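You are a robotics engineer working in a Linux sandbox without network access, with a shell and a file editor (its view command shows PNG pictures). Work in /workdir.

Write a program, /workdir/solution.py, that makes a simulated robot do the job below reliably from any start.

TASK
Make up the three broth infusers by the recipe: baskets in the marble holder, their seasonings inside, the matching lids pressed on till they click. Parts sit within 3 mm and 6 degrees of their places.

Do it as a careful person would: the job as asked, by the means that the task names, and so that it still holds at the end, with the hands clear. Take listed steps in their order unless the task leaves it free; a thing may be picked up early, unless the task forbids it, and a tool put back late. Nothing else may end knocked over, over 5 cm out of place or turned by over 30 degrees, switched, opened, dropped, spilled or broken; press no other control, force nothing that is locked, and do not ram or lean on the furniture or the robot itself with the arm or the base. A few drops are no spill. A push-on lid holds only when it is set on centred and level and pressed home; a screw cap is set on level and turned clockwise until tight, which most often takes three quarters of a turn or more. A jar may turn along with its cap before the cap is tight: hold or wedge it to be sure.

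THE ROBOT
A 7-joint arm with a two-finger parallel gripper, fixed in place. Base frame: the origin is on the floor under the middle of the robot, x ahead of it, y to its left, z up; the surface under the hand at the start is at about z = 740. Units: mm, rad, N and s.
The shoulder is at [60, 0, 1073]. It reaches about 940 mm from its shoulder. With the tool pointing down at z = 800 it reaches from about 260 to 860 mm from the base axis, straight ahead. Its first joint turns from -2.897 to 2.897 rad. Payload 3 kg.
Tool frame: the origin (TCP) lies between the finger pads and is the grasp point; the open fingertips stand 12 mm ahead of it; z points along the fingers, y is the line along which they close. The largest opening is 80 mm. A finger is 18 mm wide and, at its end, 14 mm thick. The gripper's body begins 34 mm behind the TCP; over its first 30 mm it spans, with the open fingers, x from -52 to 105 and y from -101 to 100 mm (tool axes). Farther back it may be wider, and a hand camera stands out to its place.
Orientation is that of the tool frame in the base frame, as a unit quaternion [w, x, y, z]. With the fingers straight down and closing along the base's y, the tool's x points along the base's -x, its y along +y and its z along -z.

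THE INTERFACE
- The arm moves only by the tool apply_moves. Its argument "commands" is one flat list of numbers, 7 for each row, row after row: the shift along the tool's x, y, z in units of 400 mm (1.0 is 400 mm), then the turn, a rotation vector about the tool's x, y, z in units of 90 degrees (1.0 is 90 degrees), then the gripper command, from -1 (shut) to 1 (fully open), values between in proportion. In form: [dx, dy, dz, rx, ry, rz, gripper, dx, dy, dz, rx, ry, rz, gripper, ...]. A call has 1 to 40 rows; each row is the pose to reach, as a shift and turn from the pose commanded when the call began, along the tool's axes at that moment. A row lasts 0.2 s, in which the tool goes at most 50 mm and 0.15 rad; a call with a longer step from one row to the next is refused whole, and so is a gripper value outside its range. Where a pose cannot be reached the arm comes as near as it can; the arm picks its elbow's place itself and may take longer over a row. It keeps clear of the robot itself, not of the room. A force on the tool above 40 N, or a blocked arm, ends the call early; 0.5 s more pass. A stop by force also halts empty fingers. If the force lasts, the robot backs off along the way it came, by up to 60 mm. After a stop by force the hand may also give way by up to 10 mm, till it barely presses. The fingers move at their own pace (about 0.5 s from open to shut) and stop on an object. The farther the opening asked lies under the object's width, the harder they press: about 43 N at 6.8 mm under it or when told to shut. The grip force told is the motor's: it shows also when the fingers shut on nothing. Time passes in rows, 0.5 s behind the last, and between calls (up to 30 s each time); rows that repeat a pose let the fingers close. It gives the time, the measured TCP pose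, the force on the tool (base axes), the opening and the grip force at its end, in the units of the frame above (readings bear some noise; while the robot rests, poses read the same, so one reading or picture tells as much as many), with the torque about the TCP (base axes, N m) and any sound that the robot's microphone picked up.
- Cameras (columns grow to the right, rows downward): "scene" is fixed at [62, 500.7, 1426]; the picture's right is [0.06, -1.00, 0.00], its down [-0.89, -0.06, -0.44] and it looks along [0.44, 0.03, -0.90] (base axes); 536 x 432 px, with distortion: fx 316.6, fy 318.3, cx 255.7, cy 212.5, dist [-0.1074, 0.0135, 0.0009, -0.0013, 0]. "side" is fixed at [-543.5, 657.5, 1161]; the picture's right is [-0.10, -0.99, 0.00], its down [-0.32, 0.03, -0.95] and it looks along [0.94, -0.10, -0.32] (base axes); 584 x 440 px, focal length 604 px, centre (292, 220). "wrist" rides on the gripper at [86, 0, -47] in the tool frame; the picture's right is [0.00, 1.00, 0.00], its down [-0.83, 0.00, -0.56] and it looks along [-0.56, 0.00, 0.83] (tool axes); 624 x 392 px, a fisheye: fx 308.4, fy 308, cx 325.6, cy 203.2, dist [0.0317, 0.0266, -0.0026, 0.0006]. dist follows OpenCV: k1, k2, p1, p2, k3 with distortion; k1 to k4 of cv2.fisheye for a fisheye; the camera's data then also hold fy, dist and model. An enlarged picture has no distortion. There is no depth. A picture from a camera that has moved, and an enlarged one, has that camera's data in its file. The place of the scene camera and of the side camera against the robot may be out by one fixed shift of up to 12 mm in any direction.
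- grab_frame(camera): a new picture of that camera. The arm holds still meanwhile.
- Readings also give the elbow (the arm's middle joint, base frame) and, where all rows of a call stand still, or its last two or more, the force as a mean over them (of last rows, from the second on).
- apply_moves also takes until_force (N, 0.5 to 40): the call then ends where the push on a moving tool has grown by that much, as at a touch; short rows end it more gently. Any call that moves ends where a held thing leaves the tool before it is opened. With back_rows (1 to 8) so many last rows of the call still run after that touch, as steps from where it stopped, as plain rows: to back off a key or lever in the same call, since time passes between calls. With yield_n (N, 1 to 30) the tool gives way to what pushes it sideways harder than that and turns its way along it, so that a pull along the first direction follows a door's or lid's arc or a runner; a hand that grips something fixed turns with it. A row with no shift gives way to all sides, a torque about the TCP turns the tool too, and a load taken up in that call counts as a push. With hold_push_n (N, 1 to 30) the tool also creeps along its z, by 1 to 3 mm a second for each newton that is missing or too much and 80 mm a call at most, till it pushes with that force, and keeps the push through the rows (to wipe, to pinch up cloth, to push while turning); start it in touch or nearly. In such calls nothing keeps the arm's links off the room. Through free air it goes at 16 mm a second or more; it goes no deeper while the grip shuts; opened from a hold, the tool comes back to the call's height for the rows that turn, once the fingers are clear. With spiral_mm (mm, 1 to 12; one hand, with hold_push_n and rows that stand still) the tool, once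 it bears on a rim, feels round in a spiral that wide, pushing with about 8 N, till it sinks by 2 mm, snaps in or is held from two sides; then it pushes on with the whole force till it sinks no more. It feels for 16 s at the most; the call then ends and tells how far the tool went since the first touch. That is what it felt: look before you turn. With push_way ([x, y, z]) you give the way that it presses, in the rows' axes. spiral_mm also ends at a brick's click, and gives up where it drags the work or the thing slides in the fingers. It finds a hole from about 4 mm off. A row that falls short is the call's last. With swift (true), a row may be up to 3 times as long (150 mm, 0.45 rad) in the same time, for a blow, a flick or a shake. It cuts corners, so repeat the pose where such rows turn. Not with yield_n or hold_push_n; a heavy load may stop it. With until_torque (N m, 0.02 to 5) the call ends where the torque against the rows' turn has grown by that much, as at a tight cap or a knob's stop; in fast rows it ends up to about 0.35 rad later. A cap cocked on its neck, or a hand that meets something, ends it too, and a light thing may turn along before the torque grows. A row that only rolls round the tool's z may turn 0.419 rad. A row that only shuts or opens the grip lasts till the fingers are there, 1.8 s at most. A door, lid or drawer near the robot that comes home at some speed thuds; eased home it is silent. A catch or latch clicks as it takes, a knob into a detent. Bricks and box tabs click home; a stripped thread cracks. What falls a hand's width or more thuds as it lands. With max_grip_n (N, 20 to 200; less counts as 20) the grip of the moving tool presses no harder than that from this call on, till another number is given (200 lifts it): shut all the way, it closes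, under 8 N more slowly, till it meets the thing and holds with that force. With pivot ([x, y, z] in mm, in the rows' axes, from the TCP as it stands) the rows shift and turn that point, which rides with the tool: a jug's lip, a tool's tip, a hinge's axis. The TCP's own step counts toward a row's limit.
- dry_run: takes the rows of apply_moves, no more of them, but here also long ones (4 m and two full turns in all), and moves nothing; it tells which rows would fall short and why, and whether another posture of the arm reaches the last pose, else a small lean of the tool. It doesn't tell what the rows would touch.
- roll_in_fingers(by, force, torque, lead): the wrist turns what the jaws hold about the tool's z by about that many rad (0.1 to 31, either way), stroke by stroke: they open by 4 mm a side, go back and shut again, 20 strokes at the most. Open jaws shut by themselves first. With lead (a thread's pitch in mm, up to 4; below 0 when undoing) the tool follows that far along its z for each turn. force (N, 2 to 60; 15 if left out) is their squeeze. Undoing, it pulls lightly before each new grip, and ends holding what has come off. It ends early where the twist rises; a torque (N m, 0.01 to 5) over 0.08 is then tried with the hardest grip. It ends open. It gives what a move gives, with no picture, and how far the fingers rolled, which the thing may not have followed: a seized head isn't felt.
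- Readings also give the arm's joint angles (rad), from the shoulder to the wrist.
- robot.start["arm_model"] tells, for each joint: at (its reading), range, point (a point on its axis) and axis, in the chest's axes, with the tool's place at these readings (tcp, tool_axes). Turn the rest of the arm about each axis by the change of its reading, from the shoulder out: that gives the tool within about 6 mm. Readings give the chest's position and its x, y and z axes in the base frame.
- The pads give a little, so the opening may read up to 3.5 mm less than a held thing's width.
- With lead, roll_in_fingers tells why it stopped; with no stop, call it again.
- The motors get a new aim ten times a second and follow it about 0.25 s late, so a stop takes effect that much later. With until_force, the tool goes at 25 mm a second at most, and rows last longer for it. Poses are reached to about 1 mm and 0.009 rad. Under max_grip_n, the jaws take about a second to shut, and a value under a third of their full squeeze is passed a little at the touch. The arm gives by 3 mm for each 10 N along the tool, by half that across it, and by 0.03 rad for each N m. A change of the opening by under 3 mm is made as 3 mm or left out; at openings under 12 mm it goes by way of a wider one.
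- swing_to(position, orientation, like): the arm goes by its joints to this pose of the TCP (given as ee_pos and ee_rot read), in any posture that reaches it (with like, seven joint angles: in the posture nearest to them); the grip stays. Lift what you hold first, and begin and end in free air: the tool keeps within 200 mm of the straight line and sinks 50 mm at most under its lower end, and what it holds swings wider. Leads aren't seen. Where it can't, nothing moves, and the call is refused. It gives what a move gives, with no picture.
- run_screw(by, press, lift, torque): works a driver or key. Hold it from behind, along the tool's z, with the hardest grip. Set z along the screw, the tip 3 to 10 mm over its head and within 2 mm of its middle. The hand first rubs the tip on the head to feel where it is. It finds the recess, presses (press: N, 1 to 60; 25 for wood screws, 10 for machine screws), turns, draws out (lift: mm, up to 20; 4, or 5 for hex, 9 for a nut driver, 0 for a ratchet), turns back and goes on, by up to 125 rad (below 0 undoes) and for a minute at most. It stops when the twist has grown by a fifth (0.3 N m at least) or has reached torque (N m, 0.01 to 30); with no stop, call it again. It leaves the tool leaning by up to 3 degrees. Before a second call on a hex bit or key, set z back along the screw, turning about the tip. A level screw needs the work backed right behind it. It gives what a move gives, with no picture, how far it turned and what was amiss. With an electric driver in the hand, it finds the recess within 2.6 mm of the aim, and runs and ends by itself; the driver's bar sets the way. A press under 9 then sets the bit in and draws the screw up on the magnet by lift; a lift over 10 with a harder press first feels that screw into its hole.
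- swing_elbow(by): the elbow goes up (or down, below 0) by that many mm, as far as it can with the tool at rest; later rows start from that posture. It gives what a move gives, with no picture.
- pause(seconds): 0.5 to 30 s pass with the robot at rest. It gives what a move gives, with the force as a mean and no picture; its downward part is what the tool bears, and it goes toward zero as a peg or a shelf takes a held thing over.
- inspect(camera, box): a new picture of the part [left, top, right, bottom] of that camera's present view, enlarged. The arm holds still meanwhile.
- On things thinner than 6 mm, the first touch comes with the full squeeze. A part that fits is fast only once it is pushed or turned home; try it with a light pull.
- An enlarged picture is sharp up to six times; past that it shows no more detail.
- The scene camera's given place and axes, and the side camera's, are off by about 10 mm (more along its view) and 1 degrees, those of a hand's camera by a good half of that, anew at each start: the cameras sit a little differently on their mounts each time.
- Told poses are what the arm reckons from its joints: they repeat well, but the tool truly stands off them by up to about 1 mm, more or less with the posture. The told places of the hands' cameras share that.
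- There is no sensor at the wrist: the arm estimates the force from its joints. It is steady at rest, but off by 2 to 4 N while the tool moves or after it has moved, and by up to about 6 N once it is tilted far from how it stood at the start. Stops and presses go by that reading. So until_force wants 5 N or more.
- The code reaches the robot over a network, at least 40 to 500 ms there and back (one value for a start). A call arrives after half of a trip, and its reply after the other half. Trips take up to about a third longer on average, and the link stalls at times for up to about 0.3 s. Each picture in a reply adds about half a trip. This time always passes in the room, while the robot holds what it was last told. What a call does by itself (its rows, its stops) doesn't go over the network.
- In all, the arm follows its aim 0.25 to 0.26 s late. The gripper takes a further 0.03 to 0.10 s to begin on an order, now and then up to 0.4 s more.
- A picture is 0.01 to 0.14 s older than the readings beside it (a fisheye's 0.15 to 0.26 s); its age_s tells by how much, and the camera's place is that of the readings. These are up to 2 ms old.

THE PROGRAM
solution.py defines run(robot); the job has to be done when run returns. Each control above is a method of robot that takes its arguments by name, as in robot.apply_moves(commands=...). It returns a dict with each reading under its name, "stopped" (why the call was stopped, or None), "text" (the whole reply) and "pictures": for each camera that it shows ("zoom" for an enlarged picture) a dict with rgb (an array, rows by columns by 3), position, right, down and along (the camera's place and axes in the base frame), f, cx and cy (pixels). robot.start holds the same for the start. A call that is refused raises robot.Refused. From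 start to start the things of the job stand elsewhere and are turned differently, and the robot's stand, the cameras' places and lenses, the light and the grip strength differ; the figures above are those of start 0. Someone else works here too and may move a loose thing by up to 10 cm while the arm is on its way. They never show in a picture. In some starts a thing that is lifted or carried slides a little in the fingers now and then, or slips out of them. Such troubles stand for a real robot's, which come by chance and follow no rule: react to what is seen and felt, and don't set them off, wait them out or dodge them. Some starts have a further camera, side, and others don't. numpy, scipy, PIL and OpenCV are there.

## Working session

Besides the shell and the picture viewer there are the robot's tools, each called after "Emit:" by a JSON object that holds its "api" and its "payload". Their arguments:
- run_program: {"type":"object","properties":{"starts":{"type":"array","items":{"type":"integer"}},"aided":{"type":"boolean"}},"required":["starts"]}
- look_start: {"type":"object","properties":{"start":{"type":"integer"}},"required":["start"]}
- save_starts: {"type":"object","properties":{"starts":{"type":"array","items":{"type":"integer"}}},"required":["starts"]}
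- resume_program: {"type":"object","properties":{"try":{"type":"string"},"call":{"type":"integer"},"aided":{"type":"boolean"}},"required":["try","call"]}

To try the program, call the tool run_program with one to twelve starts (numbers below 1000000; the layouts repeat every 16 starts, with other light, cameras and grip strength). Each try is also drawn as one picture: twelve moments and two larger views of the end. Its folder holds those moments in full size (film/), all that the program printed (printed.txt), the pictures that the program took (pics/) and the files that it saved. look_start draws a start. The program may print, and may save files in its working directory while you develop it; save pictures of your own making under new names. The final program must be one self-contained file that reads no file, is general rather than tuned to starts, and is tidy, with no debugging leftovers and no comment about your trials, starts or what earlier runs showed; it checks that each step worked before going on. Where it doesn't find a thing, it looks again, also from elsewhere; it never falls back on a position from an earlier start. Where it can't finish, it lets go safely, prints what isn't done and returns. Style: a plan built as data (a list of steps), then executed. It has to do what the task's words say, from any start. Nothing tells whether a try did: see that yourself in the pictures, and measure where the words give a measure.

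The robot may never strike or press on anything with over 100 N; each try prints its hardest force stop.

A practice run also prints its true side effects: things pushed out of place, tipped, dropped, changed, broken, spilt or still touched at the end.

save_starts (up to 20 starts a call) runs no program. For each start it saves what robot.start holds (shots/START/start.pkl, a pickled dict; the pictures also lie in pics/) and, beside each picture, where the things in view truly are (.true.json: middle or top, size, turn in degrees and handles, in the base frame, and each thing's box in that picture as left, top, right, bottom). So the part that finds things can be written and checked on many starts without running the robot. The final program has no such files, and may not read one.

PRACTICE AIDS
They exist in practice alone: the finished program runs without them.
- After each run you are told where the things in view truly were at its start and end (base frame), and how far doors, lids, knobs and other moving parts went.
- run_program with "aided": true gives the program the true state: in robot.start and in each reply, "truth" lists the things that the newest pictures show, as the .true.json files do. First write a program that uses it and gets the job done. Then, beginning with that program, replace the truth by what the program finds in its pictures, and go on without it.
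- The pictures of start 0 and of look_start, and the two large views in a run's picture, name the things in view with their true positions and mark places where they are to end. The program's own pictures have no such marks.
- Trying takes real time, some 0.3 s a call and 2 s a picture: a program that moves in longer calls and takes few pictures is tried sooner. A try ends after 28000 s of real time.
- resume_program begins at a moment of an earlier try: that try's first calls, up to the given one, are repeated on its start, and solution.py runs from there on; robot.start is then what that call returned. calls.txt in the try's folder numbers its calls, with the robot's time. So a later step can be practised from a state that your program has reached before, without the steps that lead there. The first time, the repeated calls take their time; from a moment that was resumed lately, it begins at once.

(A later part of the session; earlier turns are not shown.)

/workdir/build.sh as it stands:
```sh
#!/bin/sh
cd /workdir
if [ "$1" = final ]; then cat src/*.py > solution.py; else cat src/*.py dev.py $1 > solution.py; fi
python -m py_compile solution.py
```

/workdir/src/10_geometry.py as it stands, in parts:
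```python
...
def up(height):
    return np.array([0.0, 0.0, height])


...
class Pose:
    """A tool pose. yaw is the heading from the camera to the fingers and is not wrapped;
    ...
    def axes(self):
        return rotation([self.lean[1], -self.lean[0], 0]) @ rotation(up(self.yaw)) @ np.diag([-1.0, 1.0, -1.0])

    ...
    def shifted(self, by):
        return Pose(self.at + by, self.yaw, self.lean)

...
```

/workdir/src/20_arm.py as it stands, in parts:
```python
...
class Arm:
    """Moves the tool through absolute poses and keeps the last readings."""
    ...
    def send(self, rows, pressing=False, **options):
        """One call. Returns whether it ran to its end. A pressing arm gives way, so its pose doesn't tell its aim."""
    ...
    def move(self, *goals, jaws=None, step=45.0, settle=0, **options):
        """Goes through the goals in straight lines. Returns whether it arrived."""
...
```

Emit:
{"api": "resume_program", "payload": {"try": "022_start14", "call": 198}}

```text
start 14: the program ran to its end; ended at 541 s after 129 calls; force stops 0; side effects: inf carrot is still touched; picture: runs/045_start14/film.png
truly, at the start (base frame, mm): yellow infuser basket middle [728.0, -88.0, 767.0], turned -110.0 degrees; bouillon cube middle [769.0, 481.0, 759.0], turned -111.0 degrees; ginger chunk middle [706.0, 424.0, 760.0], turned -98.0 degrees; lime chunk middle [643.0, 367.0, 761.0], turned -85.0 degrees; spring onion chunk middle [589.0, 490.0, 760.0], turned -72.0 degrees; red infuser basket middle [814.0, -97.0, 767.0], turned -87.0 degrees; bouillon cube middle [766.0, 421.0, 759.0], turned -109.0 degrees; small peeled clove middle [649.0, 487.0, 760.0], turned -96.0 degrees; lemongrass chunk middle [583.0, 371.0, 759.0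], turned -83.0 degrees; red cherry pepper middle [702.0, 364.0, 760.0], turned -70.0 degrees; green infuser basket middle [526.0, -6.0, 767.0], turned -100.0 degrees; bouillon cube middle [762.0, 361.0, 759.0], turned -107.0 degrees; carrot chunk middle [646.0, 427.0, 759.0], turned -94.0 degrees; mushroom cap middle [586.0, 431.0, 760.0], turned -81.0 degrees; small shallot middle [709.0, 484.0, 760.0], turned -118.0 degrees; yellow infuser lid middle [905.0, -110.0, 755.0], turned -82.0 degrees
truly, at the end (base frame, mm): yellow infuser basket middle [725.0, 202.0, 777.0], turned -110.0 degrees; red infuser basket middle [726.0, 110.0, 777.0], turned -87.0 degrees; green infuser basket middle [727.0, 18.0, 777.0], turned -101.0 degrees; carrot chunk middle [647.0, 426.0, 760.0], turned -98.0 degrees; mushroom cap middle [586.0, 430.0, 760.0], turned -81.0 degrees; yellow infuser lid middle [905.0, -110.0, 755.0], turned -82.0 degrees; red infuser lid middle [606.0, -112.0, 755.0], turned -91.0 degrees; green infuser lid middle [689.0, -186.0, 755.0], turned -103.0 degrees; black prep board middle [666.0, 426.0, 746.0], turned -93.0 degrees; carrying handle middle [696.0, 570.0, 795.0], turned -90.0 degrees; green fork tip middle [631.0, 660.0, 749.0], turned -90.0 degrees; white fork tip middle [631.0, 710.0, 749.0], turned -90.0 degrees; marble holder middle [711.0, 110.0, 755.0], turned -90.0 degrees; red fork tip middle [631.0, 760.0, 749.0], turned -90.0 degrees; fork block middle [750.0, 785.0, 821.0], turned -90.0 degrees; recipe leaflet middle [935.0, 172.0, 873.0], turned -84.0 degrees
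18.6  C1.3:4/19.4 p2.5:4/19.4 p3.6:4/19.4 C4.4:4/19.4 C5.2:4/19.4
18.6  C1.4:4/19.4 p2.5:4/19.4 p3.6:4/19.4 C4.4:4/19.4 C5.2:4/19.4
18.6  C0.8:4/19.3 p1.9:4/19.3 p3.0:4/19.3 C3.8:4/19.4 C4.7:4/19.4
18.6  C1.3:4/19.4 p2.4:4/19.4 p3.5:4/19.4 C4.4:4/19.4 C5.3:4/19.4
18.6  C1.5:39/18.5! p2.6:38/18.5 p3.7:38/18.5 C4.5:39/18.5 C5.3:39/18.5
18.6  C0.8:4/19.4 p1.9:4/19.4 p3.0:4/19.4 C3.8:3/19.4 C4.7:3/19.4
18.6  C1.3:4/19.3 p2.4:4/19.3 p3.5:4/19.3 C4.4:4/19.3 C5.2:4/19.3
18.6  C1.3:4/19.3 p2.5:4/19.3 p3.6:4/19.3 C4.4:4/19.3 C5.2:4/19.3
18.6  C0.9:4/19.3 p2.0:4/19.3 p3.1:4/19.3 C3.9:4/19.3 C4.7:4/19.3
18.4  C1.3:5/19.3 p2.4:5/19.3 p3.5:4/19.3 C4.3:5/19.3 C5.2:5/19.3
18.4  C1.4:4/19.3 p2.5:5/19.3 p3.6:5/19.3 C4.4:6/19.3 C5.2:5/19.3
18.4  C1.3:4/19.3 p2.4:5/19.3 p3.5:5/19.3 C4.3:5/19.3 C5.1:5/19.3
18.4  C0.9:15/19.1 p2.0:4/19.3 p3.2:5/19.3 C4.0:5/19.3 C4.8:5/19.3
18.4  C1.4:4/19.3 p2.5:5/19.3 p3.6:4/19.3 C4.4:5/19.3 C5.2:4/19.3
18.4  C1.3:5/19.3 p2.4:5/19.3 p3.5:5/19.3 C4.3:5/19.3 C5.2:4/19.3
18.2  C1.0:7/19.1 p2.1:8/19.1 p3.2:8/19.1 C4.0:8/19.1 C4.9:8/19.3
18.2  C1.3:8/19.1 p2.5:8/19.1 p3.6:8/19.1 C4.4:8/19.1 C5.2:8/19.1
18.2  C1.4:8/19.1 p2.5:9/19.1 p3.6:8/19.1 C4.4:8/19.1 C5.2:8/19.1
18.2  C1.3:6/19.3 p2.4:6/19.3 p3.5:6/19.3 C4.3:5/19.3 C5.2:5/19.3
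18.2  C1.3:15/18.9 p2.4:8/19.1 p3.5:8/19.1 C4.4:8/19.1 C5.2:8/19.1
18.2  C1.4:8/19.1 p2.5:9/19.1 p3.6:8/19.1 C4.4:8/19.1 C5.2:9/19.1
{'stopped in row 1: the held thing left the tool; the commanded pose is now the measured one'}
```

```bash
cd /workdir && cat > x4.py <<'EOF'
def run(robot):
    arm=Arm(robot); arm.jaws=38; p0=arm.pose; P=builtins.print
    def trial(a,bs,dz):
        s=''
        for b in bs:
            arm.jaws=b; arm.send([p0.shifted(up(dz))] if dz else [arm.aim]); r=arm.reply; s+='!' if r['stopped'] else ''
        arm.send([p0]); r2=arm.reply; s+='#' if r2['stopped'] else ''
        arm.jaws=a; arm.send([p0]); s+='?' if arm.reply['stopped'] else ''
        f,g=r['grasp_force'],r2['grasp_force']
        return (f"{f:.1f}/{r['opening']:.1f}>" if abs(f-g)>1.5 else "")+f"{g:.1f}{s}",g
    for a,b,dz in SERIES:
        R=[]
        for _ in range(20):
            R.append(trial(a,b,dz))
            if len(R)>2 and max(f for s,f in R[-3:])<0.3: break
        P(a,b,dz,*[s for s,f in R])
        if len(R)<20: break
SERIES=((38,(20.6,17.6),0),(38,(17.5,),0),(38,(17.0,),0))
EOF
./build.sh x4.py
```

```text
(no output)
```

Emit:
{"api": "resume_program", "payload": {"try": "022_start14", "call": 198}}

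```text
start 14: the program ran to its end; ended at 415 s after 12 calls; force stops 0; side effects: inf mushroom broken; picture: runs/046_start14/film.png
truly, at the start (base frame, mm): yellow infuser basket middle [728.0, -88.0, 767.0], turned -110.0 degrees; bouillon cube middle [769.0, 481.0, 759.0], turned -111.0 degrees; ginger chunk middle [706.0, 424.0, 760.0], turned -98.0 degrees; lime chunk middle [643.0, 367.0, 761.0], turned -85.0 degrees; spring onion chunk middle [589.0, 490.0, 760.0], turned -72.0 degrees; red infuser basket middle [814.0, -97.0, 767.0], turned -87.0 degrees; bouillon cube middle [766.0, 421.0, 759.0], turned -109.0 degrees; small peeled clove middle [649.0, 487.0, 760.0], turned -96.0 degrees; lemongrass chunk middle [583.0, 371.0, 759.0], turned -83.0 degrees; red cherry pepper middle [702.0, 364.0, 760.0], turned -70.0 degrees; green infuser basket middle [526.0, -6.0, 767.0], turned -100.0 degrees; bouillon cube middle [762.0, 361.0, 759.0], turned -107.0 degrees; carrot chunk middle [646.0, 427.0, 759.0], turned -94.0 degrees; mushroom cap middle [586.0, 431.0, 760.0], turned -81.0 degrees; small shallot middle [709.0, 484.0, 760.0], turned -118.0 degrees; yellow infuser lid middle [905.0, -110.0, 755.0], turned -82.0 degrees
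truly, at the end (base frame, mm): yellow infuser basket middle [725.0, 202.0, 777.0], turned -110.0 degrees; red infuser basket middle [726.0, 110.0, 777.0], turned -87.0 degrees; green infuser basket middle [727.0, 18.0, 777.0], turned -101.0 degrees; carrot chunk middle [646.0, 427.0, 759.0], turned -94.0 degrees; mushroom cap middle [586.0, 431.0, 760.0], turned -82.0 degrees; yellow infuser lid middle [905.0, -110.0, 755.0], turned -82.0 degrees; red infuser lid middle [606.0, -112.0, 755.0], turned -91.0 degrees; green infuser lid middle [689.0, -186.0, 755.0], turned -103.0 degrees; black prep board middle [666.0, 426.0, 746.0], turned -93.0 degrees; carrying handle middle [696.0, 570.0, 795.0], turned -90.0 degrees; green fork tip middle [631.0, 660.0, 749.0], turned -90.0 degrees; white fork tip middle [631.0, 710.0, 749.0], turned -90.0 degrees; red fork tip middle [631.0, 760.0, 749.0], turned -90.0 degrees; marble holder middle [711.0, 110.0, 755.0], turned -90.0 degrees; blue fork tip middle [643.0, 810.0, 749.0], turned -90.0 degrees; fork block middle [750.0, 785.0, 821.0], turned -90.0 degrees
38 (20.6, 17.6) 0 0.0! 0.0 0.2
```

```bash
cd /workdir && cat > x4.py <<'EOF'
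def run(robot):
    arm=Arm(robot); arm.jaws=38; p0=arm.pose; P=builtins.print
    arm.move(p0.shifted(up(40)))
    p0=Pose(p0.at+[60,-4,0],p0.yaw+(np.pi/2 if abs(p0.axes[0,1])>0.7 else 0),p0.lean*0)
    arm.move(p0.shifted(up(40)),settle=1); arm.move(p0,step=6,settle=2)
    def trial(a,b):
        arm.jaws=a; arm.send([p0]); s='?' if arm.reply['stopped'] else ''; t=arm.reply['time']
        arm.jaws=b; arm.send([p0.shifted(up(0.6))]); r=arm.reply; s+='!' if r['stopped'] else ''
        r2=robot.pause(seconds=0.5)
        f,g=r['grasp_force'],r2['grasp_force']
        return (f"[{r['time']-t:.1f}:{f:.0f}/{r['opening']:.1f}]" if abs(f-g)>1.5 else "")+f"{g:.1f}{s}",r2['opening']
    for b in (19.2,19.0,18.8,18.6,18.3,18.0,17.5,17.0,16.5,16.0,15.0,14.0):
        R=[trial(a,b) for a in range(41,81,3)]
        P(b,*[s for s,f in R],'o',sorted({o for s,o in R}))
EOF
./build.sh x4.py
```

```text
(no output)
```

Emit:
{"api": "resume_program", "payload": {"try": "022_start14", "call": 198}}

```text
start 14: the program ran to its end; ended at 999 s after 507 calls; force stops 0; side effects: inf carrot is still touched; picture: runs/047_start14/film.png
truly, at the start (base frame, mm): yellow infuser basket middle [728.0, -88.0, 767.0], turned -110.0 degrees; bouillon cube middle [769.0, 481.0, 759.0], turned -111.0 degrees; ginger chunk middle [706.0, 424.0, 760.0], turned -98.0 degrees; lime chunk middle [643.0, 367.0, 761.0], turned -85.0 degrees; spring onion chunk middle [589.0, 490.0, 760.0], turned -72.0 degrees; red infuser basket middle [814.0, -97.0, 767.0], turned -87.0 degrees; bouillon cube middle [766.0, 421.0, 759.0], turned -109.0 degrees; small peeled clove middle [649.0, 487.0, 760.0], turned -96.0 degrees; lemongrass chunk middle [583.0, 371.0, 759.0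], turned -83.0 degrees; red cherry pepper middle [702.0, 364.0, 760.0], turned -70.0 degrees; green infuser basket middle [526.0, -6.0, 767.0], turned -100.0 degrees; bouillon cube middle [762.0, 361.0, 759.0], turned -107.0 degrees; carrot chunk middle [646.0, 427.0, 759.0], turned -94.0 degrees; mushroom cap middle [586.0, 431.0, 760.0], turned -81.0 degrees; small shallot middle [709.0, 484.0, 760.0], turned -118.0 degrees; yellow infuser lid middle [905.0, -110.0, 755.0], turned -82.0 degrees
truly, at the end (base frame, mm): yellow infuser basket middle [725.0, 202.0, 777.0], turned -110.0 degrees; red infuser basket middle [726.0, 110.0, 777.0], turned -87.0 degrees; green infuser basket middle [727.0, 18.0, 777.0], turned -101.0 degrees; carrot chunk middle [650.0, 424.0, 760.0], turned -109.0 degrees; mushroom cap middle [586.0, 431.0, 760.0], turned -81.0 degrees; yellow infuser lid middle [905.0, -110.0, 755.0], turned -82.0 degrees; red infuser lid middle [606.0, -112.0, 755.0], turned -91.0 degrees; green infuser lid middle [689.0, -186.0, 755.0], turned -103.0 degrees; black prep board middle [666.0, 426.0, 746.0], turned -93.0 degrees; carrying handle middle [696.0, 570.0, 795.0], turned -90.0 degrees; green fork tip middle [631.0, 660.0, 749.0], turned -90.0 degrees; white fork tip middle [631.0, 710.0, 749.0], turned -90.0 degrees; marble holder middle [711.0, 110.0, 755.0], turned -90.0 degrees; red fork tip middle [631.0, 760.0, 749.0], turned -90.0 degrees; fork block middle [750.0, 785.0, 821.0], turned -90.0 degrees; recipe leaflet middle [935.0, 172.0, 873.0], turned -84.0 degrees
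19.2 1.3 9.5 1.5 0.9 [0.8:9/19.3]38.1 0.6 9.4 1.5 0.7 0.6 9.2 1.4 0.0 9.0 o [18.5, 19.1, 19.4, 19.6]
19.0 39.0! 3.3 38.9! 3.1 39.0 39.2! 38.6! 38.3 39.0 38.7! 3.7 3.0 2.8 2.2 o [18.4, 18.5, 19.3, 19.4]
18.8 4.0 3.4 39.0 3.7 3.8 3.8 32.7! 39.0! [1.0:38/18.5]32.9 38.9! 2.8 38.9! 3.2 3.0 o [18.2, 18.4, 19.3]
18.6 3.2 4.1 32.9 3.2 3.7 33.0! 32.7! 2.9 33.5! 33.1! 33.5! 3.4 [1.0:10/18.9]33.7 33.5! o [18.4, 19.1, 19.3]
18.3 [0.8:10/18.7]39.1 [0.9:10/18.7]39.1 [0.8:14/18.7]39.3 39.1! [1.0:4/18.7]39.0 38.7 [1.0:35/18.5]36.5 4.5 4.2 3.5 38.7 39.1 3.8 39.4 o [18.2, 18.4, 19.1]
18.0 [0.8:10/18.7]7.7 7.9 [0.8:15/18.7]7.4 [0.9:15/18.7]4.7 7.9 4.3 [0.8:11/18.7]7.8 5.6 4.4 5.0 5.2 8.7 8.3 4.6 o [18.7, 18.9, 19.1]
17.5 10.7 11.4 10.9 11.0 11.3 11.2 9.6 11.2 10.7 11.2 9.3 10.2 11.1 11.0 o [18.7]
17.0 11.2 11.4 11.3 11.8 10.8 11.3 13.5 11.5 12.0 [0.8:8/18.7]11.4 13.4 11.5 [0.8:8/18.7]11.6 11.2 o [18.7]
16.5 15.2 15.4 15.2 14.9 15.5 15.4 15.3 15.3 15.6 15.3 15.0 14.7 15.4 15.0 o [18.5, 18.7]
16.0 19.4 19.3 18.6 18.9 18.5 19.3 21.0 18.1 18.7 19.1 18.8 19.6 18.1 18.7 o [18.5]
15.0 26.3 23.8 23.1 26.2 25.3 23.9 24.6 23.3 23.2 23.3 25.9 22.9 26.3 22.9 o [18.4, 18.5]
14.0 30.8 30.9 30.6 30.9 30.8 29.9 35.4 30.2 [0.8:17/18.5]30.2 30.2 29.9 30.7 30.4 30.8 o [18.4]
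```

```bash
cd /workdir && ls && cat build.sh && wc -l src/*.py
```

```text
__pycache__
ba.py
build.sh
cal6.pkl
dev.py
dev_survey.py
dv.py
e1.py
e10.py
e11.py
e2.py
e3.py
e4.py
e5.py
e6.py
e7.py
e8.py
e9.py
ed.py
fake.py
ik.py
lg.sh
lib0.py
lids.pkl
lids.py
meas1.py
meas2.py
mont.py
mz.py
orth0.py
pics
plan.py
runs
shots
solution.py
src
start0
t1.py
t10.py
t11.py
t12.py
t13.py
t14.py
t2.py
t20.py
t21.py
t22.py
t23.py
t24.py
t25.py
t26.py
t27.py
t28.py
t29.py
t3.py
t30.py
t31.py
t32.py
t33.py
t34.py
t35.py
t36.py
t4.py
t5.py
t6.py
t7.py
t8.py
t9.py
v
vis0.py
vl.py
x0.npy
x1.py
x2.py
x2head.py
x3.py
x4.py
x5.py
#!/bin/sh
cd /workdir
if [ "$1" = final ]; then cat src/*.py > solution.py; else cat src/*.py dev.py $1 > solution.py; fi
python -m py_compile solution.py
   98 src/00_head.py
  154 src/10_geometry.py
   98 src/20_arm.py
   90 src/30_view.py
   63 src/40_fit.py
   55 src/45_holder.py
   60 src/50_parts.py
   71 src/55_room.py
   75 src/60_seasonings.py
  222 src/70_space.py
  366 src/80_cook.py
 1352 total
```

```bash
cd /workdir && cat src/00_head.py src/20_arm.py
```

```text
"""Makes up three broth infusers: baskets into the marble holder, seasonings in, lids on.

Everything is found with the hand camera. Lengths are in mm, angles in rad, forces in N.
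"""
import itertools
import re
from dataclasses import dataclass, field

import cv2
import numpy as np
from scipy.ndimage import gaussian_filter1d
from scipy.optimize import least_squares
from scipy.spatial import cKDTree
from scipy.spatial.transform import Rotation


@dataclass(frozen=True)
class Step:
    action: str
    kind: str
    colour: str
    corner: tuple = (0, 0)

    def __str__(self):
        return f"{self.action} the {self.kind} of the {self.colour} infuser"


# The recipe card's steps. A corner is where the card draws a seasoning in its basket: (right, back).
COLOURS = ("green", "red", "yellow")
FILLINGS = {"yellow": ("spring onion", "lime", "ginger"),
            "red": ("chilli", "lemongrass", "garlic"),
            "green": ("shallot", "mushroom", "carrot")}
PLAN = [*(Step("seat", "basket", colour) for colour in COLOURS),
        *(Step("add", "cube", colour, (1, 1)) for colour in COLOURS),
        *(Step("add", kind, colour, corner) for colour, kinds in FILLINGS.items()
          for kind, corner in zip(kinds, ((1, -1), (-1, -1), (-1, 1)))),
        *(Step("press", "lid", colour) for colour in COLOURS)]
ATTEMPTS = 5
HARDEST_PUSH = 32.0

# The arm and the hand. The hand's boxes are x, y and z ranges in the tool frame; a finger's y starts at its pad.
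SHOULDER = np.array([60.0, 0.0, 1073.0])
UPPER_ARM, FOREARM, FOREARM_KINK = 326.6, 392.8, 0.212
WRIST_BACK, WRIST_ASIDE = 207.0, 88.0
STRETCH, ROLL, LEAST_BEND = (290.0, 717.5), (-2.0, 3.58), 0.3
HEADINGS = (-2.75, 3.6)
OPEN = 80.0
PAD_MIDDLE, PAD_HALF = 3.0, 9.0
FINGER_BOXES = (((-9, 9), (0, 14), (-6, 12)), ((-10.5, 10.5), (6, 26), (-34, -6)))
BODY_BOXES = (((-18.5, 18.5), (-102, 102), (-112, -34)), ((-52, -29), (-18, 18), (-87, -43)),
              ((74, 116), (-16, 16), (-85, -54)), ((84, 104), (-16, 16), (-54, -42)),
              ((-45, 45), (-90, 105), (-170, -112)), ((-60, 60), (-60, 60), (-260, -170)))
CAMERA_AT = np.array([85.8, 0.0, -47.6])
CAMERA_AXES = np.array([[0.0, -0.8277, -0.5612], [1.0, 0.0, 0.0], [0.0, -0.5612, 0.8277]])

# The kit. The holder's frame lies on its top, in the middle well.
TABLE = 740.0
BOARD_TOP, HOLDER_TOP, WELL_FLOOR = TABLE + 12, TABLE + 30, TABLE + 10
HOLDER_U, HOLDER_V = (-141.0, 141.0), (-73.0, 49.0)
WELL_U = {"yellow": -92.0, "red": 0.0, "green": 92.0}
LABEL_V, LABEL_HALF = -54.0, np.array([42.8, 17.25, 0.0])
CARD_LEAN, CARD_WIDTH, CARD_LENGTH = np.radians(30), 420.0, 305.0
CLUTTER_HEIGHT = 125.0
# Coloured rims: radius, depth and facing (out or in) of each wall; height of the rim's top over the foot.
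RIMS = {"basket": ((29.3, 11.5, 1), (26.5, 7.2, -1)), "lid": ((29.5, 3.0, 1),)}
RIM_HEIGHT = {"basket": 55.0, "lid": 10.0}
KNOB_WIDTH, KNOB_HEIGHT = 16.0, 20.0
# Shape, size and shade (log of red/green, of blue/green and of lightness, all against the marble).
SEASONINGS = {
    "cube": ("block", (15, 15, 15), (0.33, -0.67, -0.9)),
    "ginger": ("log", (22, 18, 15), (0.16, -0.27, -0.4)),
    "lime": ("block", (18, 18, 17), (-0.28, -1.12, -1.06)),
    "spring onion": ("log", (22, 16, 15), (-0.5, -0.6, -1.0)),
    "garlic": ("egg", (24, 17, 15), (0.02, -0.08, 0.0)),
    "lemongrass": ("log", (22, 16, 15), (0.02, -0.38, -0.15)),
    "chilli": ("egg", (22, 18, 17), (1.35, -0.18, -1.15)),
    "carrot": ("drum", (20, 20, 15), (0.7, -1.08, -0.75)),
    "mushroom": ("egg", (21, 21, 16), (0.33, -0.23, -1.29)),
    "shallot": ("egg", (24, 16, 16), (0.61, 0.52, -0.75)),
}
ROUND_ABOUT = {"block": ([0], [1], [2]), "log": ([0], [1, 2]), "drum": ([0, 1], [2]), "egg": ([0, 1, 2],)}
GROUNDS = {"board": (-0.03, 0.07, -1.25), "table": (-0.15, -0.08, -0.4), "shadow": (-0.14, -0.07, -1.0),
           "marble": (0.0, 0.0, -0.2), "print": (0.0, -0.03, -0.75)}
SOFT = ("mushroom",)
PALE = ("garlic", "marble", "print")

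# Clearances that the planner tells apart, and the height over a grip from which the hand looks at it.
MARGINS, HOVER = (1.5, 6.0, 12.0, 20.0), 45.0
# The greatest tilt of the tool towards the camera's side at which the camera still looks down on what is gripped.
STEEPEST_LOOK = 0.35
# Views of the holder: target in its frame, turn from its back, tilt and distance.
HOLDER_VIEWS = (((0, -35, 0), -1.3, 0.0, 300), ((40, 30, 10), 0.0, 0.1, 350), ((-90, 30, 10), 0.0, 0.1, 350),
                ((0, -70, 0), 0.0, -0.3, 230), ((0, -35, 0), 1.3, 0.0, 300), ((20, -35, 0), 2.2, -0.3, 280),
                ((0, -10, 0), 3.0, -0.45, 280))
# Places to look down on, in the holder's frame.
LOOKOUTS = ((270, -130), (270, 60), (-290, -70), (0, -170), (200, -320), (430, -60), (-250, -290), (-460, -120))


# ---------------------------------------------------------------- the arm

class Trouble(Exception):
    """A step did not go as planned."""


class Arm:
    """Moves the tool through absolute poses and keeps the last readings."""

    def __init__(self, robot):
        self.robot = robot
        self.reply = robot.start
        self.jaws, self.clicks = OPEN, 0
        self.aim = Pose(np.zeros(3), azimuth(robot.start["ee_pos"]))
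        self.aim = self.pose

    @property
    def pose(self):
        w, x, y, z = self.reply["ee_rot"]
        return Pose.of(self.reply["ee_pos"], Rotation.from_quat([x, y, z, w]).as_matrix(), self.aim.yaw)

    @property
    def opening(self):
        return self.reply["opening"]

    @property
    def gripping(self):
        return self.opening > 6 and self.reply["grasp_force"] > 1.0

    def send(self, rows, pressing=False, **options):
        """One call. Returns whether it ran to its end. A pressing arm gives way, so its pose doesn't tell its aim."""
        axes, commands = self.aim.axes, []
        for row in rows:
            turn = Rotation.from_matrix(axes.T @ row.axes).as_rotvec()
            commands += [*((row.at - self.aim.at) @ axes / 400), *(turn / (np.pi / 2)), self.jaws / 40 - 1]
        self.reply = self.robot.apply_moves(commands=[float(value) for value in commands], **options)
        self.clicks += bool(re.search("heard.*(snap|click)", self.reply["text"]))
        arrived = not self.reply["stopped"] and "out of reach" not in self.reply["text"]
        self.aim = rows[-1] if pressing and arrived else self.pose
        return arrived

    def move(self, *goals, jaws=None, step=45.0, settle=0, **options):
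        """Goes through the goals in straight lines. Returns whether it arrived."""
        self.jaws = self.jaws if jaws is None else float(np.clip(jaws, 0, OPEN))
        rows = [row for start, goal in zip((self.aim, *goals), goals) for row in start.line_to(goal, step)]
        rows += rows[-1:] * settle
        while rows:
            count = next((k for k, row in enumerate(rows[:40]) if self.aim.turn_to(row) > 2.5), 40)
            if not self.send(rows[:count], **options):
                return False
            rows = rows[count:]
        return True

    def pinch(self, width):
        """Closes on soft food no farther than it takes to hold it. The fingers make no short steps, so they open between tries."""
        for squeeze in (3.0, 4.5, 6.0):
            self.go(self.aim, jaws=width - squeeze)
            if self.reply["grasp_force"] > 3.0:
                return
            self.go(self.aim, jaws=width + 4)

    def sink_to(self, goal, slack):
        """Lowers a held part to a touch; if that is over the goal by more than the slack, feels round for the way in."""
        self.move(goal.shifted(up(-3)), step=3.0, until_force=8.0)
        if self.pose.at[2] > goal.at[2] + slack:
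            self.move(self.aim, settle=1, hold_push_n=10.0, spiral_mm=4.0, push_way=(up(-1) @ self.aim.axes).tolist())

    def press_home(self, goal):
        """Sets a held part on and pushes harder by steps till it clicks, then eases off. Returns whether it clicked."""
        free, clicks = self.reply["wrist_force"][2], self.clicks
        self.sink_to(goal, 2.5)
        for _ in range(12):
            print("   lid dz", (self.pose.at - goal.at).round(1), round(self.reply["wrist_force"][2] - free))
            if self.clicks > clicks or self.reply["wrist_force"][2] - free > HARDEST_PUSH:
                break
            self.move(self.aim.shifted(up(-3)), step=1.5, pressing=True)
        self.move(self.aim.raised_to(self.pose.at[2]), step=4.0)
        return self.clicks > clicks

    def raise_elbow(self):
        """The elbow drifts sideways over many moves, which costs reach."""
        if abs(self.reply["joint angles"][2]) > 0.5:
            self.reply = self.robot.swing_elbow(by=200.0)

    def go(self, *goals, **options):
        """A move that has to arrive."""
        if not self.move(*goals, **options):
            raise Trouble(self.reply["stopped"] or "the arm fell short")


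def finger_points(opening, spacing=5.0):
    """Points on each box of each finger, in the tool frame."""
    return [(box_points(box, spacing) + [0, opening / 2, 0]) * [1, side, 1] for box in FINGER_BOXES for side in (1, -1)]


BODY_POINTS = np.vstack([box_points(box, 14.0 if box[2][1] > -100 else 30.0) for box in BODY_BOXES])
```

```bash
cd /workdir && cat src/80_cook.py
```

```text
# ---------------------------------------------------------------- looking and handling

class Cook:
    """Looks round the table and carries out the steps."""

    def __init__(self, robot):
        self.robot, self.arm = robot, Arm(robot)
        self.mount, self.white, self.room = np.zeros(6), None, None
        self.wanted = [(step.kind, step.colour if step.kind in RIMS else "") for step in PLAN]
        self.held = self.taken = self.last_seen = None
        self.well_poses, self.insides, self.clicked = {}, {}, set()

    # ------------------------------------------------------------ looking

    def look(self):
        view = View(self.robot.grab_frame(camera="wrist")["pictures"]["wrist"], self.mount)
        if self.mount.any():
            for points in finger_points(self.arm.opening, 10.0):
                view.hide(self.arm.pose.world(points))
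        return view

    def look_from(self, pose):
        self.arm.go(pose, settle=3)
        return self.look()

    def viewpoint(self, target, height, tilts=(-0.55,)):
        """The pose that has the camera as nearly straight over the target as the arm can get."""
        outward, choices = unit(azimuth(target)), []
        for pull, tilt, yaw in itertools.product(range(0, 240, 30), tilts, yaws(target, np.pi / 6, self.arm.aim.yaw)):
            pose = Pose.putting(CAMERA_AT, target + [*(-pull * outward), height], yaw, tilt * unit(yaw) + pull / height / 2 * outward)
            choices.append((pose, pull / 20 + 0.3 * pose.turn_to(self.arm.aim)))
        return self.room.chart().roomiest(choices, OPEN, "look")

    def look_down(self, target, height):
        self.travel(self.viewpoint(target, height), self.room.chart(), OPEN)
        return self.look()

    def look_at_well(self, colour):
        """A close picture of a well, each time from the same pose."""
        if colour not in self.well_poses:
            self.well_poses[colour] = self.viewpoint(self.room.well(colour), 150, (-0.55, -0.35))
        self.travel(self.well_poses[colour], self.room.chart(), OPEN)
        return self.look()

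    def find_holder(self):
        start = azimuth(self.arm.aim.at)
        for turn in (0.0, -0.6, -1.2, 0.6):
            heading = start + turn
            holder = spot_holder(self.look_from(Pose(np.r_[SHOULDER[:2] + 430 * unit(heading), 1080], heading)))
            if holder:
                return holder
        raise Trouble("the holder is not to be seen")

    def calibrate(self, holder):
        """Pictures the holder from all round, which fixes both its place and the camera's. Returns the pictures."""
        views, frames = [], []
        for target, turn, tilt, distance in HOLDER_VIEWS:
            yaw = holder.angle + np.pi / 2 + turn
            pose = Pose.putting(CAMERA_AT + distance * CAMERA_AXES[:, 2], holder.world(target), yaw, tilt * unit(yaw))
            view = self.look_from(pose) if pose.reachable() else None
            rough = view and spot_holder(view)
            if rough:
                views.append(view)
                frames.append(fit_holder(view, rough, (8, 4)))
        if len(views) < 4:
            raise Trouble("the holder is not to be seen well enough")
        for _ in range(2):
            mount, holder = calibrate(views, frames)
            frames = [fit_holder(view, holder, (4, 3)) for view in views]
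        self.mount, self.room = mount, Room(holder)
        marble = holder.world([[[u, v, 0] for u in (-132, -46, 46, 132) for v in range(-28, 40, 4)]])
        self.white = np.nanmedian(np.vstack([view.colours(marble) for view in views]), (0, 1))
        return views

    def survey(self):
        """Finds the holder, the card, the board and the loose things."""
        views = self.calibrate(self.find_holder())
        room = self.room
        room.card = find_card(views, room.holder.frame)
        if not room.card:
            raise Trouble("the recipe card is not to be seen")
        for lookout in self.lookouts():
            view = self.look_down(lookout, 340)
            board = None if room.board else find_board(view, self.white)
            room.board = room.board or board
            self.notice(view, lookout, 260)
            if board:
                beyond = 1.5 * board.frame.origin - 0.5 * room.holder.frame.origin
                self.note_clutter([view, self.look_down(beyond, 340)])
            if room.board and len(room.loose) >= len(self.wanted):
                return
        if not room.board:
            raise Trouble("the board is not to be seen")

    def lookouts(self):
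        return [self.room.holder.frame.world([u, v, TABLE - HOLDER_TOP]) for u, v in LOOKOUTS]

    def note_clutter(self, views):
        room = self.room
        sheet = on_card(*np.meshgrid(np.linspace(-CARD_WIDTH - 5, 5, 20), np.linspace(-5, CARD_LENGTH, 20)))
        known = [room.card.frame.world(sheet.reshape(-1, 3)),
                 *(slab.frame.world(box_points((slab.u, slab.v, (TABLE - slab.frame.origin[2], 0)), 20))
                   for slab in (room.holder, room.board)),
                 *(np.vstack([thing.foot, thing.foot + up(thing.height + 10)]) for thing in room.loose)]
        for view, points in itertools.product(views, known):
            view.hide(points)
        room.clutter = cKDTree(find_clutter(views, self.white, room.board.frame.origin, 360))

    def sightings(self, view, middle, reach):
        """The things still wanted that a picture shows round the middle."""
        room = self.room
        for kind, colour in {name for name in self.wanted if name[0] in RIMS}:
            for guess in spot_rims(view, kind, colour, np.array([*middle[:2], TABLE + RIM_HEIGHT[kind]]), reach):
                guess = room.rest(view, guess, RIM_HEIGHT[kind])
                top, share = (None, 0) if guess is None else fit_rim(view, kind, colour, guess, 5.0)
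                if share > 0.7 and np.linalg.norm(top - view.level(top, guess[2])) < 0.07 * np.linalg.norm(top - view.at):
                    yield Thing(kind, colour, view.level(top, guess[2]), misfit=1 - share)
        for kind, guess in spot_seasonings(view, self.white, np.array([*middle[:2], BOARD_TOP + 8]), reach):
            guess = room.rest(view, guess, SEASONINGS[kind][1][2] / 2)
            if (kind, "") in self.wanted and guess is not None and room.may_be_food(view, guess):
                found = fit_seasoning(view, self.white, kind, guess)
                if found:
                    yield Thing(kind, "", *found)

    def notice(self, view, middle, reach):
        """Brings the list of loose things up to date with a picture. Returns those seen in it."""
        known, seen, kept = self.room.loose, list(self.sightings(view, middle, reach)), []
        doubts = {thing: thing.misfit - 0.5 * any(other.name == thing.name and thing.overlaps(other) for other in known)
                  for thing in seen}
        for thing in known:
            if apart(thing.at, middle) > reach - 10 or np.isnan(view.colours(thing.foot[None] + up(thing.height))).any():
                doubts[thing] = thing.misfit + 0.5
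        for thing in sorted(doubts, key=doubts.get):
            alike = sum(other.name == thing.name for other in kept)
            if alike < self.wanted.count(thing.name) and not any(map(thing.overlaps, kept)):
                kept.append(thing)
        self.room.loose = kept
        return seen

    def locate(self, kind, colour):
        """The known things of that kind; if there are none, looks for them, first where one was lost."""
        places = self.lookouts()
        if self.last_seen is not None:
            lost = np.array([*self.last_seen[:2], TABLE])
            places = [lost, *(lost + 110 * circle(3)), *sorted(places, key=lambda place: apart(place, lost))]
        for place in [None, *places]:
            if place is not None:
                self.notice(self.look_down(place, 370), place, 260)
            known = [thing for thing in self.room.loose if thing.name == (kind, colour)]
            if known:
                return known
        raise Trouble(f"the {kind} is not to be seen")

    # ------------------------------------------------------------ moving and gripping

    def travel(self, goal, chart, jaws=None, shunned=()):
        arm = self.arm
        load = self.held.load if self.held else np.zeros((0, 3))
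        way = chart.route(arm.aim, goal, max(jaws or 0.0, arm.opening), load, shunned)
        arm.raise_elbow()
        arm.go(*way, jaws=jaws, step=25.0 if self.held else 45.0, settle=3)

    def approach(self, kind, colour):
        """Hovers over a thing till a picture from there confirms its place. Returns it with the pose to grip it."""
        arm, room, seen = self.arm, self.room, []
        for _ in range(6):
            thing = min(self.locate(kind, colour),
                        key=lambda thing: (thing not in seen, apart(thing.at, room.holder.frame.origin)))
            self.last_seen = thing.at
            choices = [(pose, cost + 0.25 * pose.turn_to(arm.aim)) for pose, cost in grips(thing)]
            grip = room.chart(without=thing).roomiest(choices, thing.jaws, f"grip the {kind}")
            hover = grip.shifted(up(HOVER)) if grip.tilt < STEEPEST_LOOK else self.viewpoint(thing.at, 170)
            if thing in seen and np.linalg.norm(hover.at - arm.aim.at) < 15 and hover.turn_to(arm.aim) < 0.4:
                return Held(thing, grip)
            self.travel(hover, room.chart(), thing.jaws if grip.tilt < STEEPEST_LOOK else OPEN)
            seen = self.notice(self.look(), thing.at, 90)
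        raise Trouble(f"the {kind} can't be made out from close by")

    def fetch(self, kind, colour):
        arm, held = self.arm, self.approach(kind, colour)
        self.travel(held.grip.shifted(up(HOVER)), self.room.chart(), held.thing.jaws)
        self.room.loose.remove(held.thing)
        limit = 200.0 if kind in SOFT else 20.0 if kind in SEASONINGS else 40.0
        arm.go(held.grip, step=5.0, settle=2, until_force=8.0, max_grip_n=limit)
        self.held = self.taken = held
        if kind in SOFT:
            arm.pinch(held.thing.width)
        else:
            arm.go(arm.aim, jaws=0.0)
        self.check_grip()
        arm.go(held.grip.shifted(up(HOVER)), step=12.0)

    def check_grip(self):
        if not (self.arm.gripping and abs(self.arm.opening - self.held.thing.width) < 9):
            raise Trouble(f"the {self.held.thing.kind} is not in the fingers")

    def carry(self, place, hover, heading=None):
        """Takes the held thing to that height over the place. Returns the tool's yaw for setting it down."""
        yaw = self.yaw_for(place, heading)
        self.haul(self.held.pose_for(place + up(hover), yaw), place)
        return yaw

    def yaw_for(self, place, heading=None):
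        held, choices = self.held, []
        for yaw in yaws(place, np.pi / 12, held.grip.yaw):
            pose = held.pose_for(place, yaw)
            askew = 0.0 if heading is None else held.askew(yaw, heading)
            choices.append((pose, 0.25 * pose.turn_to(self.arm.aim) + askew))
        return self.room.chart().roomiest(choices, held.thing.width + 14, f"set the {held.thing.kind} down").yaw

    def haul(self, goal, place):
        """Travels with the held thing, but not over any open basket other than one at the place."""
        shunned = [basket.at for colour, basket in self.room.baskets.items()
                   if colour not in self.room.lids and apart(basket.at, place) > 30]
        self.travel(goal, self.room.chart(), shunned=shunned)
        self.check_grip()

    def show_lid(self, place):
        """Holds the lid near the place, where the camera sees nothing of its colour behind it."""
        held, room, yaw = self.held, self.room, self.yaw_for(place)
        label = room.holder.frame.world(box_points(np.c_[-LABEL_HALF, LABEL_HALF], 10) + [WELL_U[held.thing.colour], LABEL_V, 0])
        alike = np.vstack([label, place + 30 * circle(24), place + 30 * circle(24) - up(15)])
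        chart, choices = room.chart(), []
        for aside in np.vstack([reach * circle(12) for reach in (50, 70, 90, 110, 130)]):
            spot = place + aside + up(45)
            pose = held.pose_for(spot, yaw)
            camera = pose.world(CAMERA_AT)
            behind = camera + (alike - camera) * (spot[2] - camera[2]) / (alike[:, 2:] - camera[2])
            if (apart(behind, spot).min() > 40 and chart.clearance([pose], held.load) > MARGINS[1]
                    and all(apart(pose.at, basket.at) > 60 for colour, basket in room.baskets.items() if colour not in room.lids)):
                choices.append((pose, (apart(spot, place) + 0.3 * apart(spot, self.arm.aim.at)) / 40))
        self.haul(chart.roomiest(choices, KNOB_WIDTH, "look at the lid"), place)

    def measure_held(self):
        """Sees how the basket or lid now sits in the fingers."""
        thing, pose = self.held.thing, self.arm.pose
        expected = pose.world(self.held.grip.local(thing.at))
        top, slant, share = fit_held(self.look(), thing.kind, thing.colour, expected, pose)
        print("   held", (top - expected).round(1), np.degrees(slant).round(1), round(share, 2))
        if share > 0.45:
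            upright = rotation(-slant) if np.linalg.norm(slant) > 0.05 else np.eye(3)
            self.held = Held(Thing(thing.kind, thing.colour, pose.at + upright @ (top - pose.at)),
                             Pose.of(pose.at, upright @ pose.axes, pose.yaw))

    def release(self):
        arm = self.arm
        arm.move(arm.aim, jaws=max(arm.opening, self.held.thing.width if self.held else 0) + 12, settle=1)
        self.held = None
        arm.go(arm.aim.shifted(up(HOVER)), step=15.0)

    def recover(self):
        """Puts back what is still held, and lifts the hand clear."""
        arm = self.arm
        if self.held and arm.gripping:
            try:
                arm.go(arm.aim.shifted(up(20)), step=10.0)
                place, yaw = self.taken.thing.at, self.taken.grip.yaw
                self.travel(self.held.pose_for(place + up(HOVER), yaw), self.room.chart())
            except Trouble as trouble:
                print(f"The {self.held.thing.kind} goes down where it is: {trouble}.")
            foot = arm.aim.world(self.held.load)[:, 2].min()
            if arm.gripping:
                arm.move(arm.aim.shifted(up(TABLE - 2 - foot)), step=5.0, until_force=6.0)
        if self.held:
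            self.last_seen = arm.aim.at
            self.release()
        arm.move(arm.aim.raised_to(max(arm.aim.at[2], TABLE + 100)), step=15.0)

    # ------------------------------------------------------------ the steps and their checks

    def seat(self, step):
        arm, well, depth = self.arm, self.room.well(step.colour), HOLDER_TOP - WELL_FLOOR
        self.fetch(step.kind, step.colour)
        for _ in range(3):
            yaw = self.carry(well, depth + 16)
            if self.held.grip.tilt < STEEPEST_LOOK:
                self.measure_held()
            seated = self.held.pose_for(well, yaw)
            arm.go(seated.shifted(up(depth + 6)), step=6.0, settle=2)
            arm.sink_to(seated, 5.0)
            print("   seat dz", (arm.pose.at - seated.at).round(1))
            if arm.pose.at[2] < seated.at[2] + 5:
                return self.release()
            arm.go(seated.shifted(up(depth + 16)), step=6.0)
        raise Trouble("the basket does not go into its well")

    def seated(self, step):
        """Whether the basket is in its well. Notes its place and how it looks inside."""
        well, view = self.room.well(step.colour), self.look_at_well(step.colour)
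        top, share = fit_rim(view, "basket", step.colour, well, 4.0)
        print("   basket", self.room.holder.frame.local(top).round(1), round(share, 2))
        if share < 0.7 or apart(top, well) > 3 or abs(top[2] - well[2]) > 7:
            return False
        self.room.baskets[step.colour] = Thing("basket", step.colour, view.level(top, well[2]))
        self.insides[step.colour] = inside(view, self.white, view.level(top, well[2]))
        return True

    def add(self, step):
        arm, holder = self.arm, self.room.holder.frame
        self.fetch(step.kind, "")
        corner = Frame(self.room.baskets[step.colour].at, holder.angle).world([*np.multiply(step.corner, 7.0), 0])
        place = corner + up(self.held.thing.height + 0.3)
        yaw = self.carry(place, 18, holder.angle + np.pi / 2)
        arm.go(self.held.pose_for(place, yaw), step=5.0, settle=2, until_force=8.0)
        self.release()

    def added(self, step):
        before = self.insides[step.colour]
        if not self.seated(step):
            raise Trouble(f"the {step.colour} basket has left its well")
        print("   changed", changed_area(before, self.insides[step.colour]))
        return changed_area(before, self.insides[step.colour]) > 60

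    def press(self, step):
        arm, place = self.arm, self.room.lid_place(step.colour)
        self.fetch(step.kind, step.colour)
        for _ in range(3):
            self.show_lid(place)
            self.measure_held()
            closed = self.held.pose_for(place, self.carry(place, 25))
            arm.go(closed.shifted(up(12)), step=6.0, settle=2)
            if arm.press_home(closed):
                self.clicked.add(step.colour)
                return self.release()
            arm.go(closed.shifted(up(25)), step=6.0)
        raise Trouble("the lid does not click")

    def pressed(self, step):
        if step.colour not in self.clicked:
            return False
        place = self.room.lid_place(step.colour)
        top, share = fit_rim(self.look_at_well(step.colour), "lid", step.colour, place, 4.0)
        print("   lid", (top - place).round(1), round(share, 2))
        if share < 0.7 or apart(top, place) > 3:
            return False
        self.room.lids[step.colour] = Thing("lid", step.colour, place)
        return True

    def carry_out(self, step):
        """Tries a step till its check is passed. Returns whether it was."""
        do, check = {"seat": (self.seat, self.seated), "add": (self.add, self.added),
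                     "press": (self.press, self.pressed)}[step.action]
        for _ in range(ATTEMPTS):
            self.taken = None
            try:
                do(step)
            except Trouble as trouble:
                print(f"Could not {step}: {trouble}.")
                self.recover()
            if self.taken and check(step):
                self.wanted.pop(0)
                return True
        return False


def run(robot):
    cook, steps = Cook(robot), list(PLAN)
    try:
        cook.survey()
        while steps and cook.carry_out(steps[0]):
            steps.pop(0)
    except (Trouble, robot.Refused) as trouble:
        print(f"Stopped: {trouble}.")
    cook.recover()
    for step in steps:
        print(f"Not done: {step}.")
```

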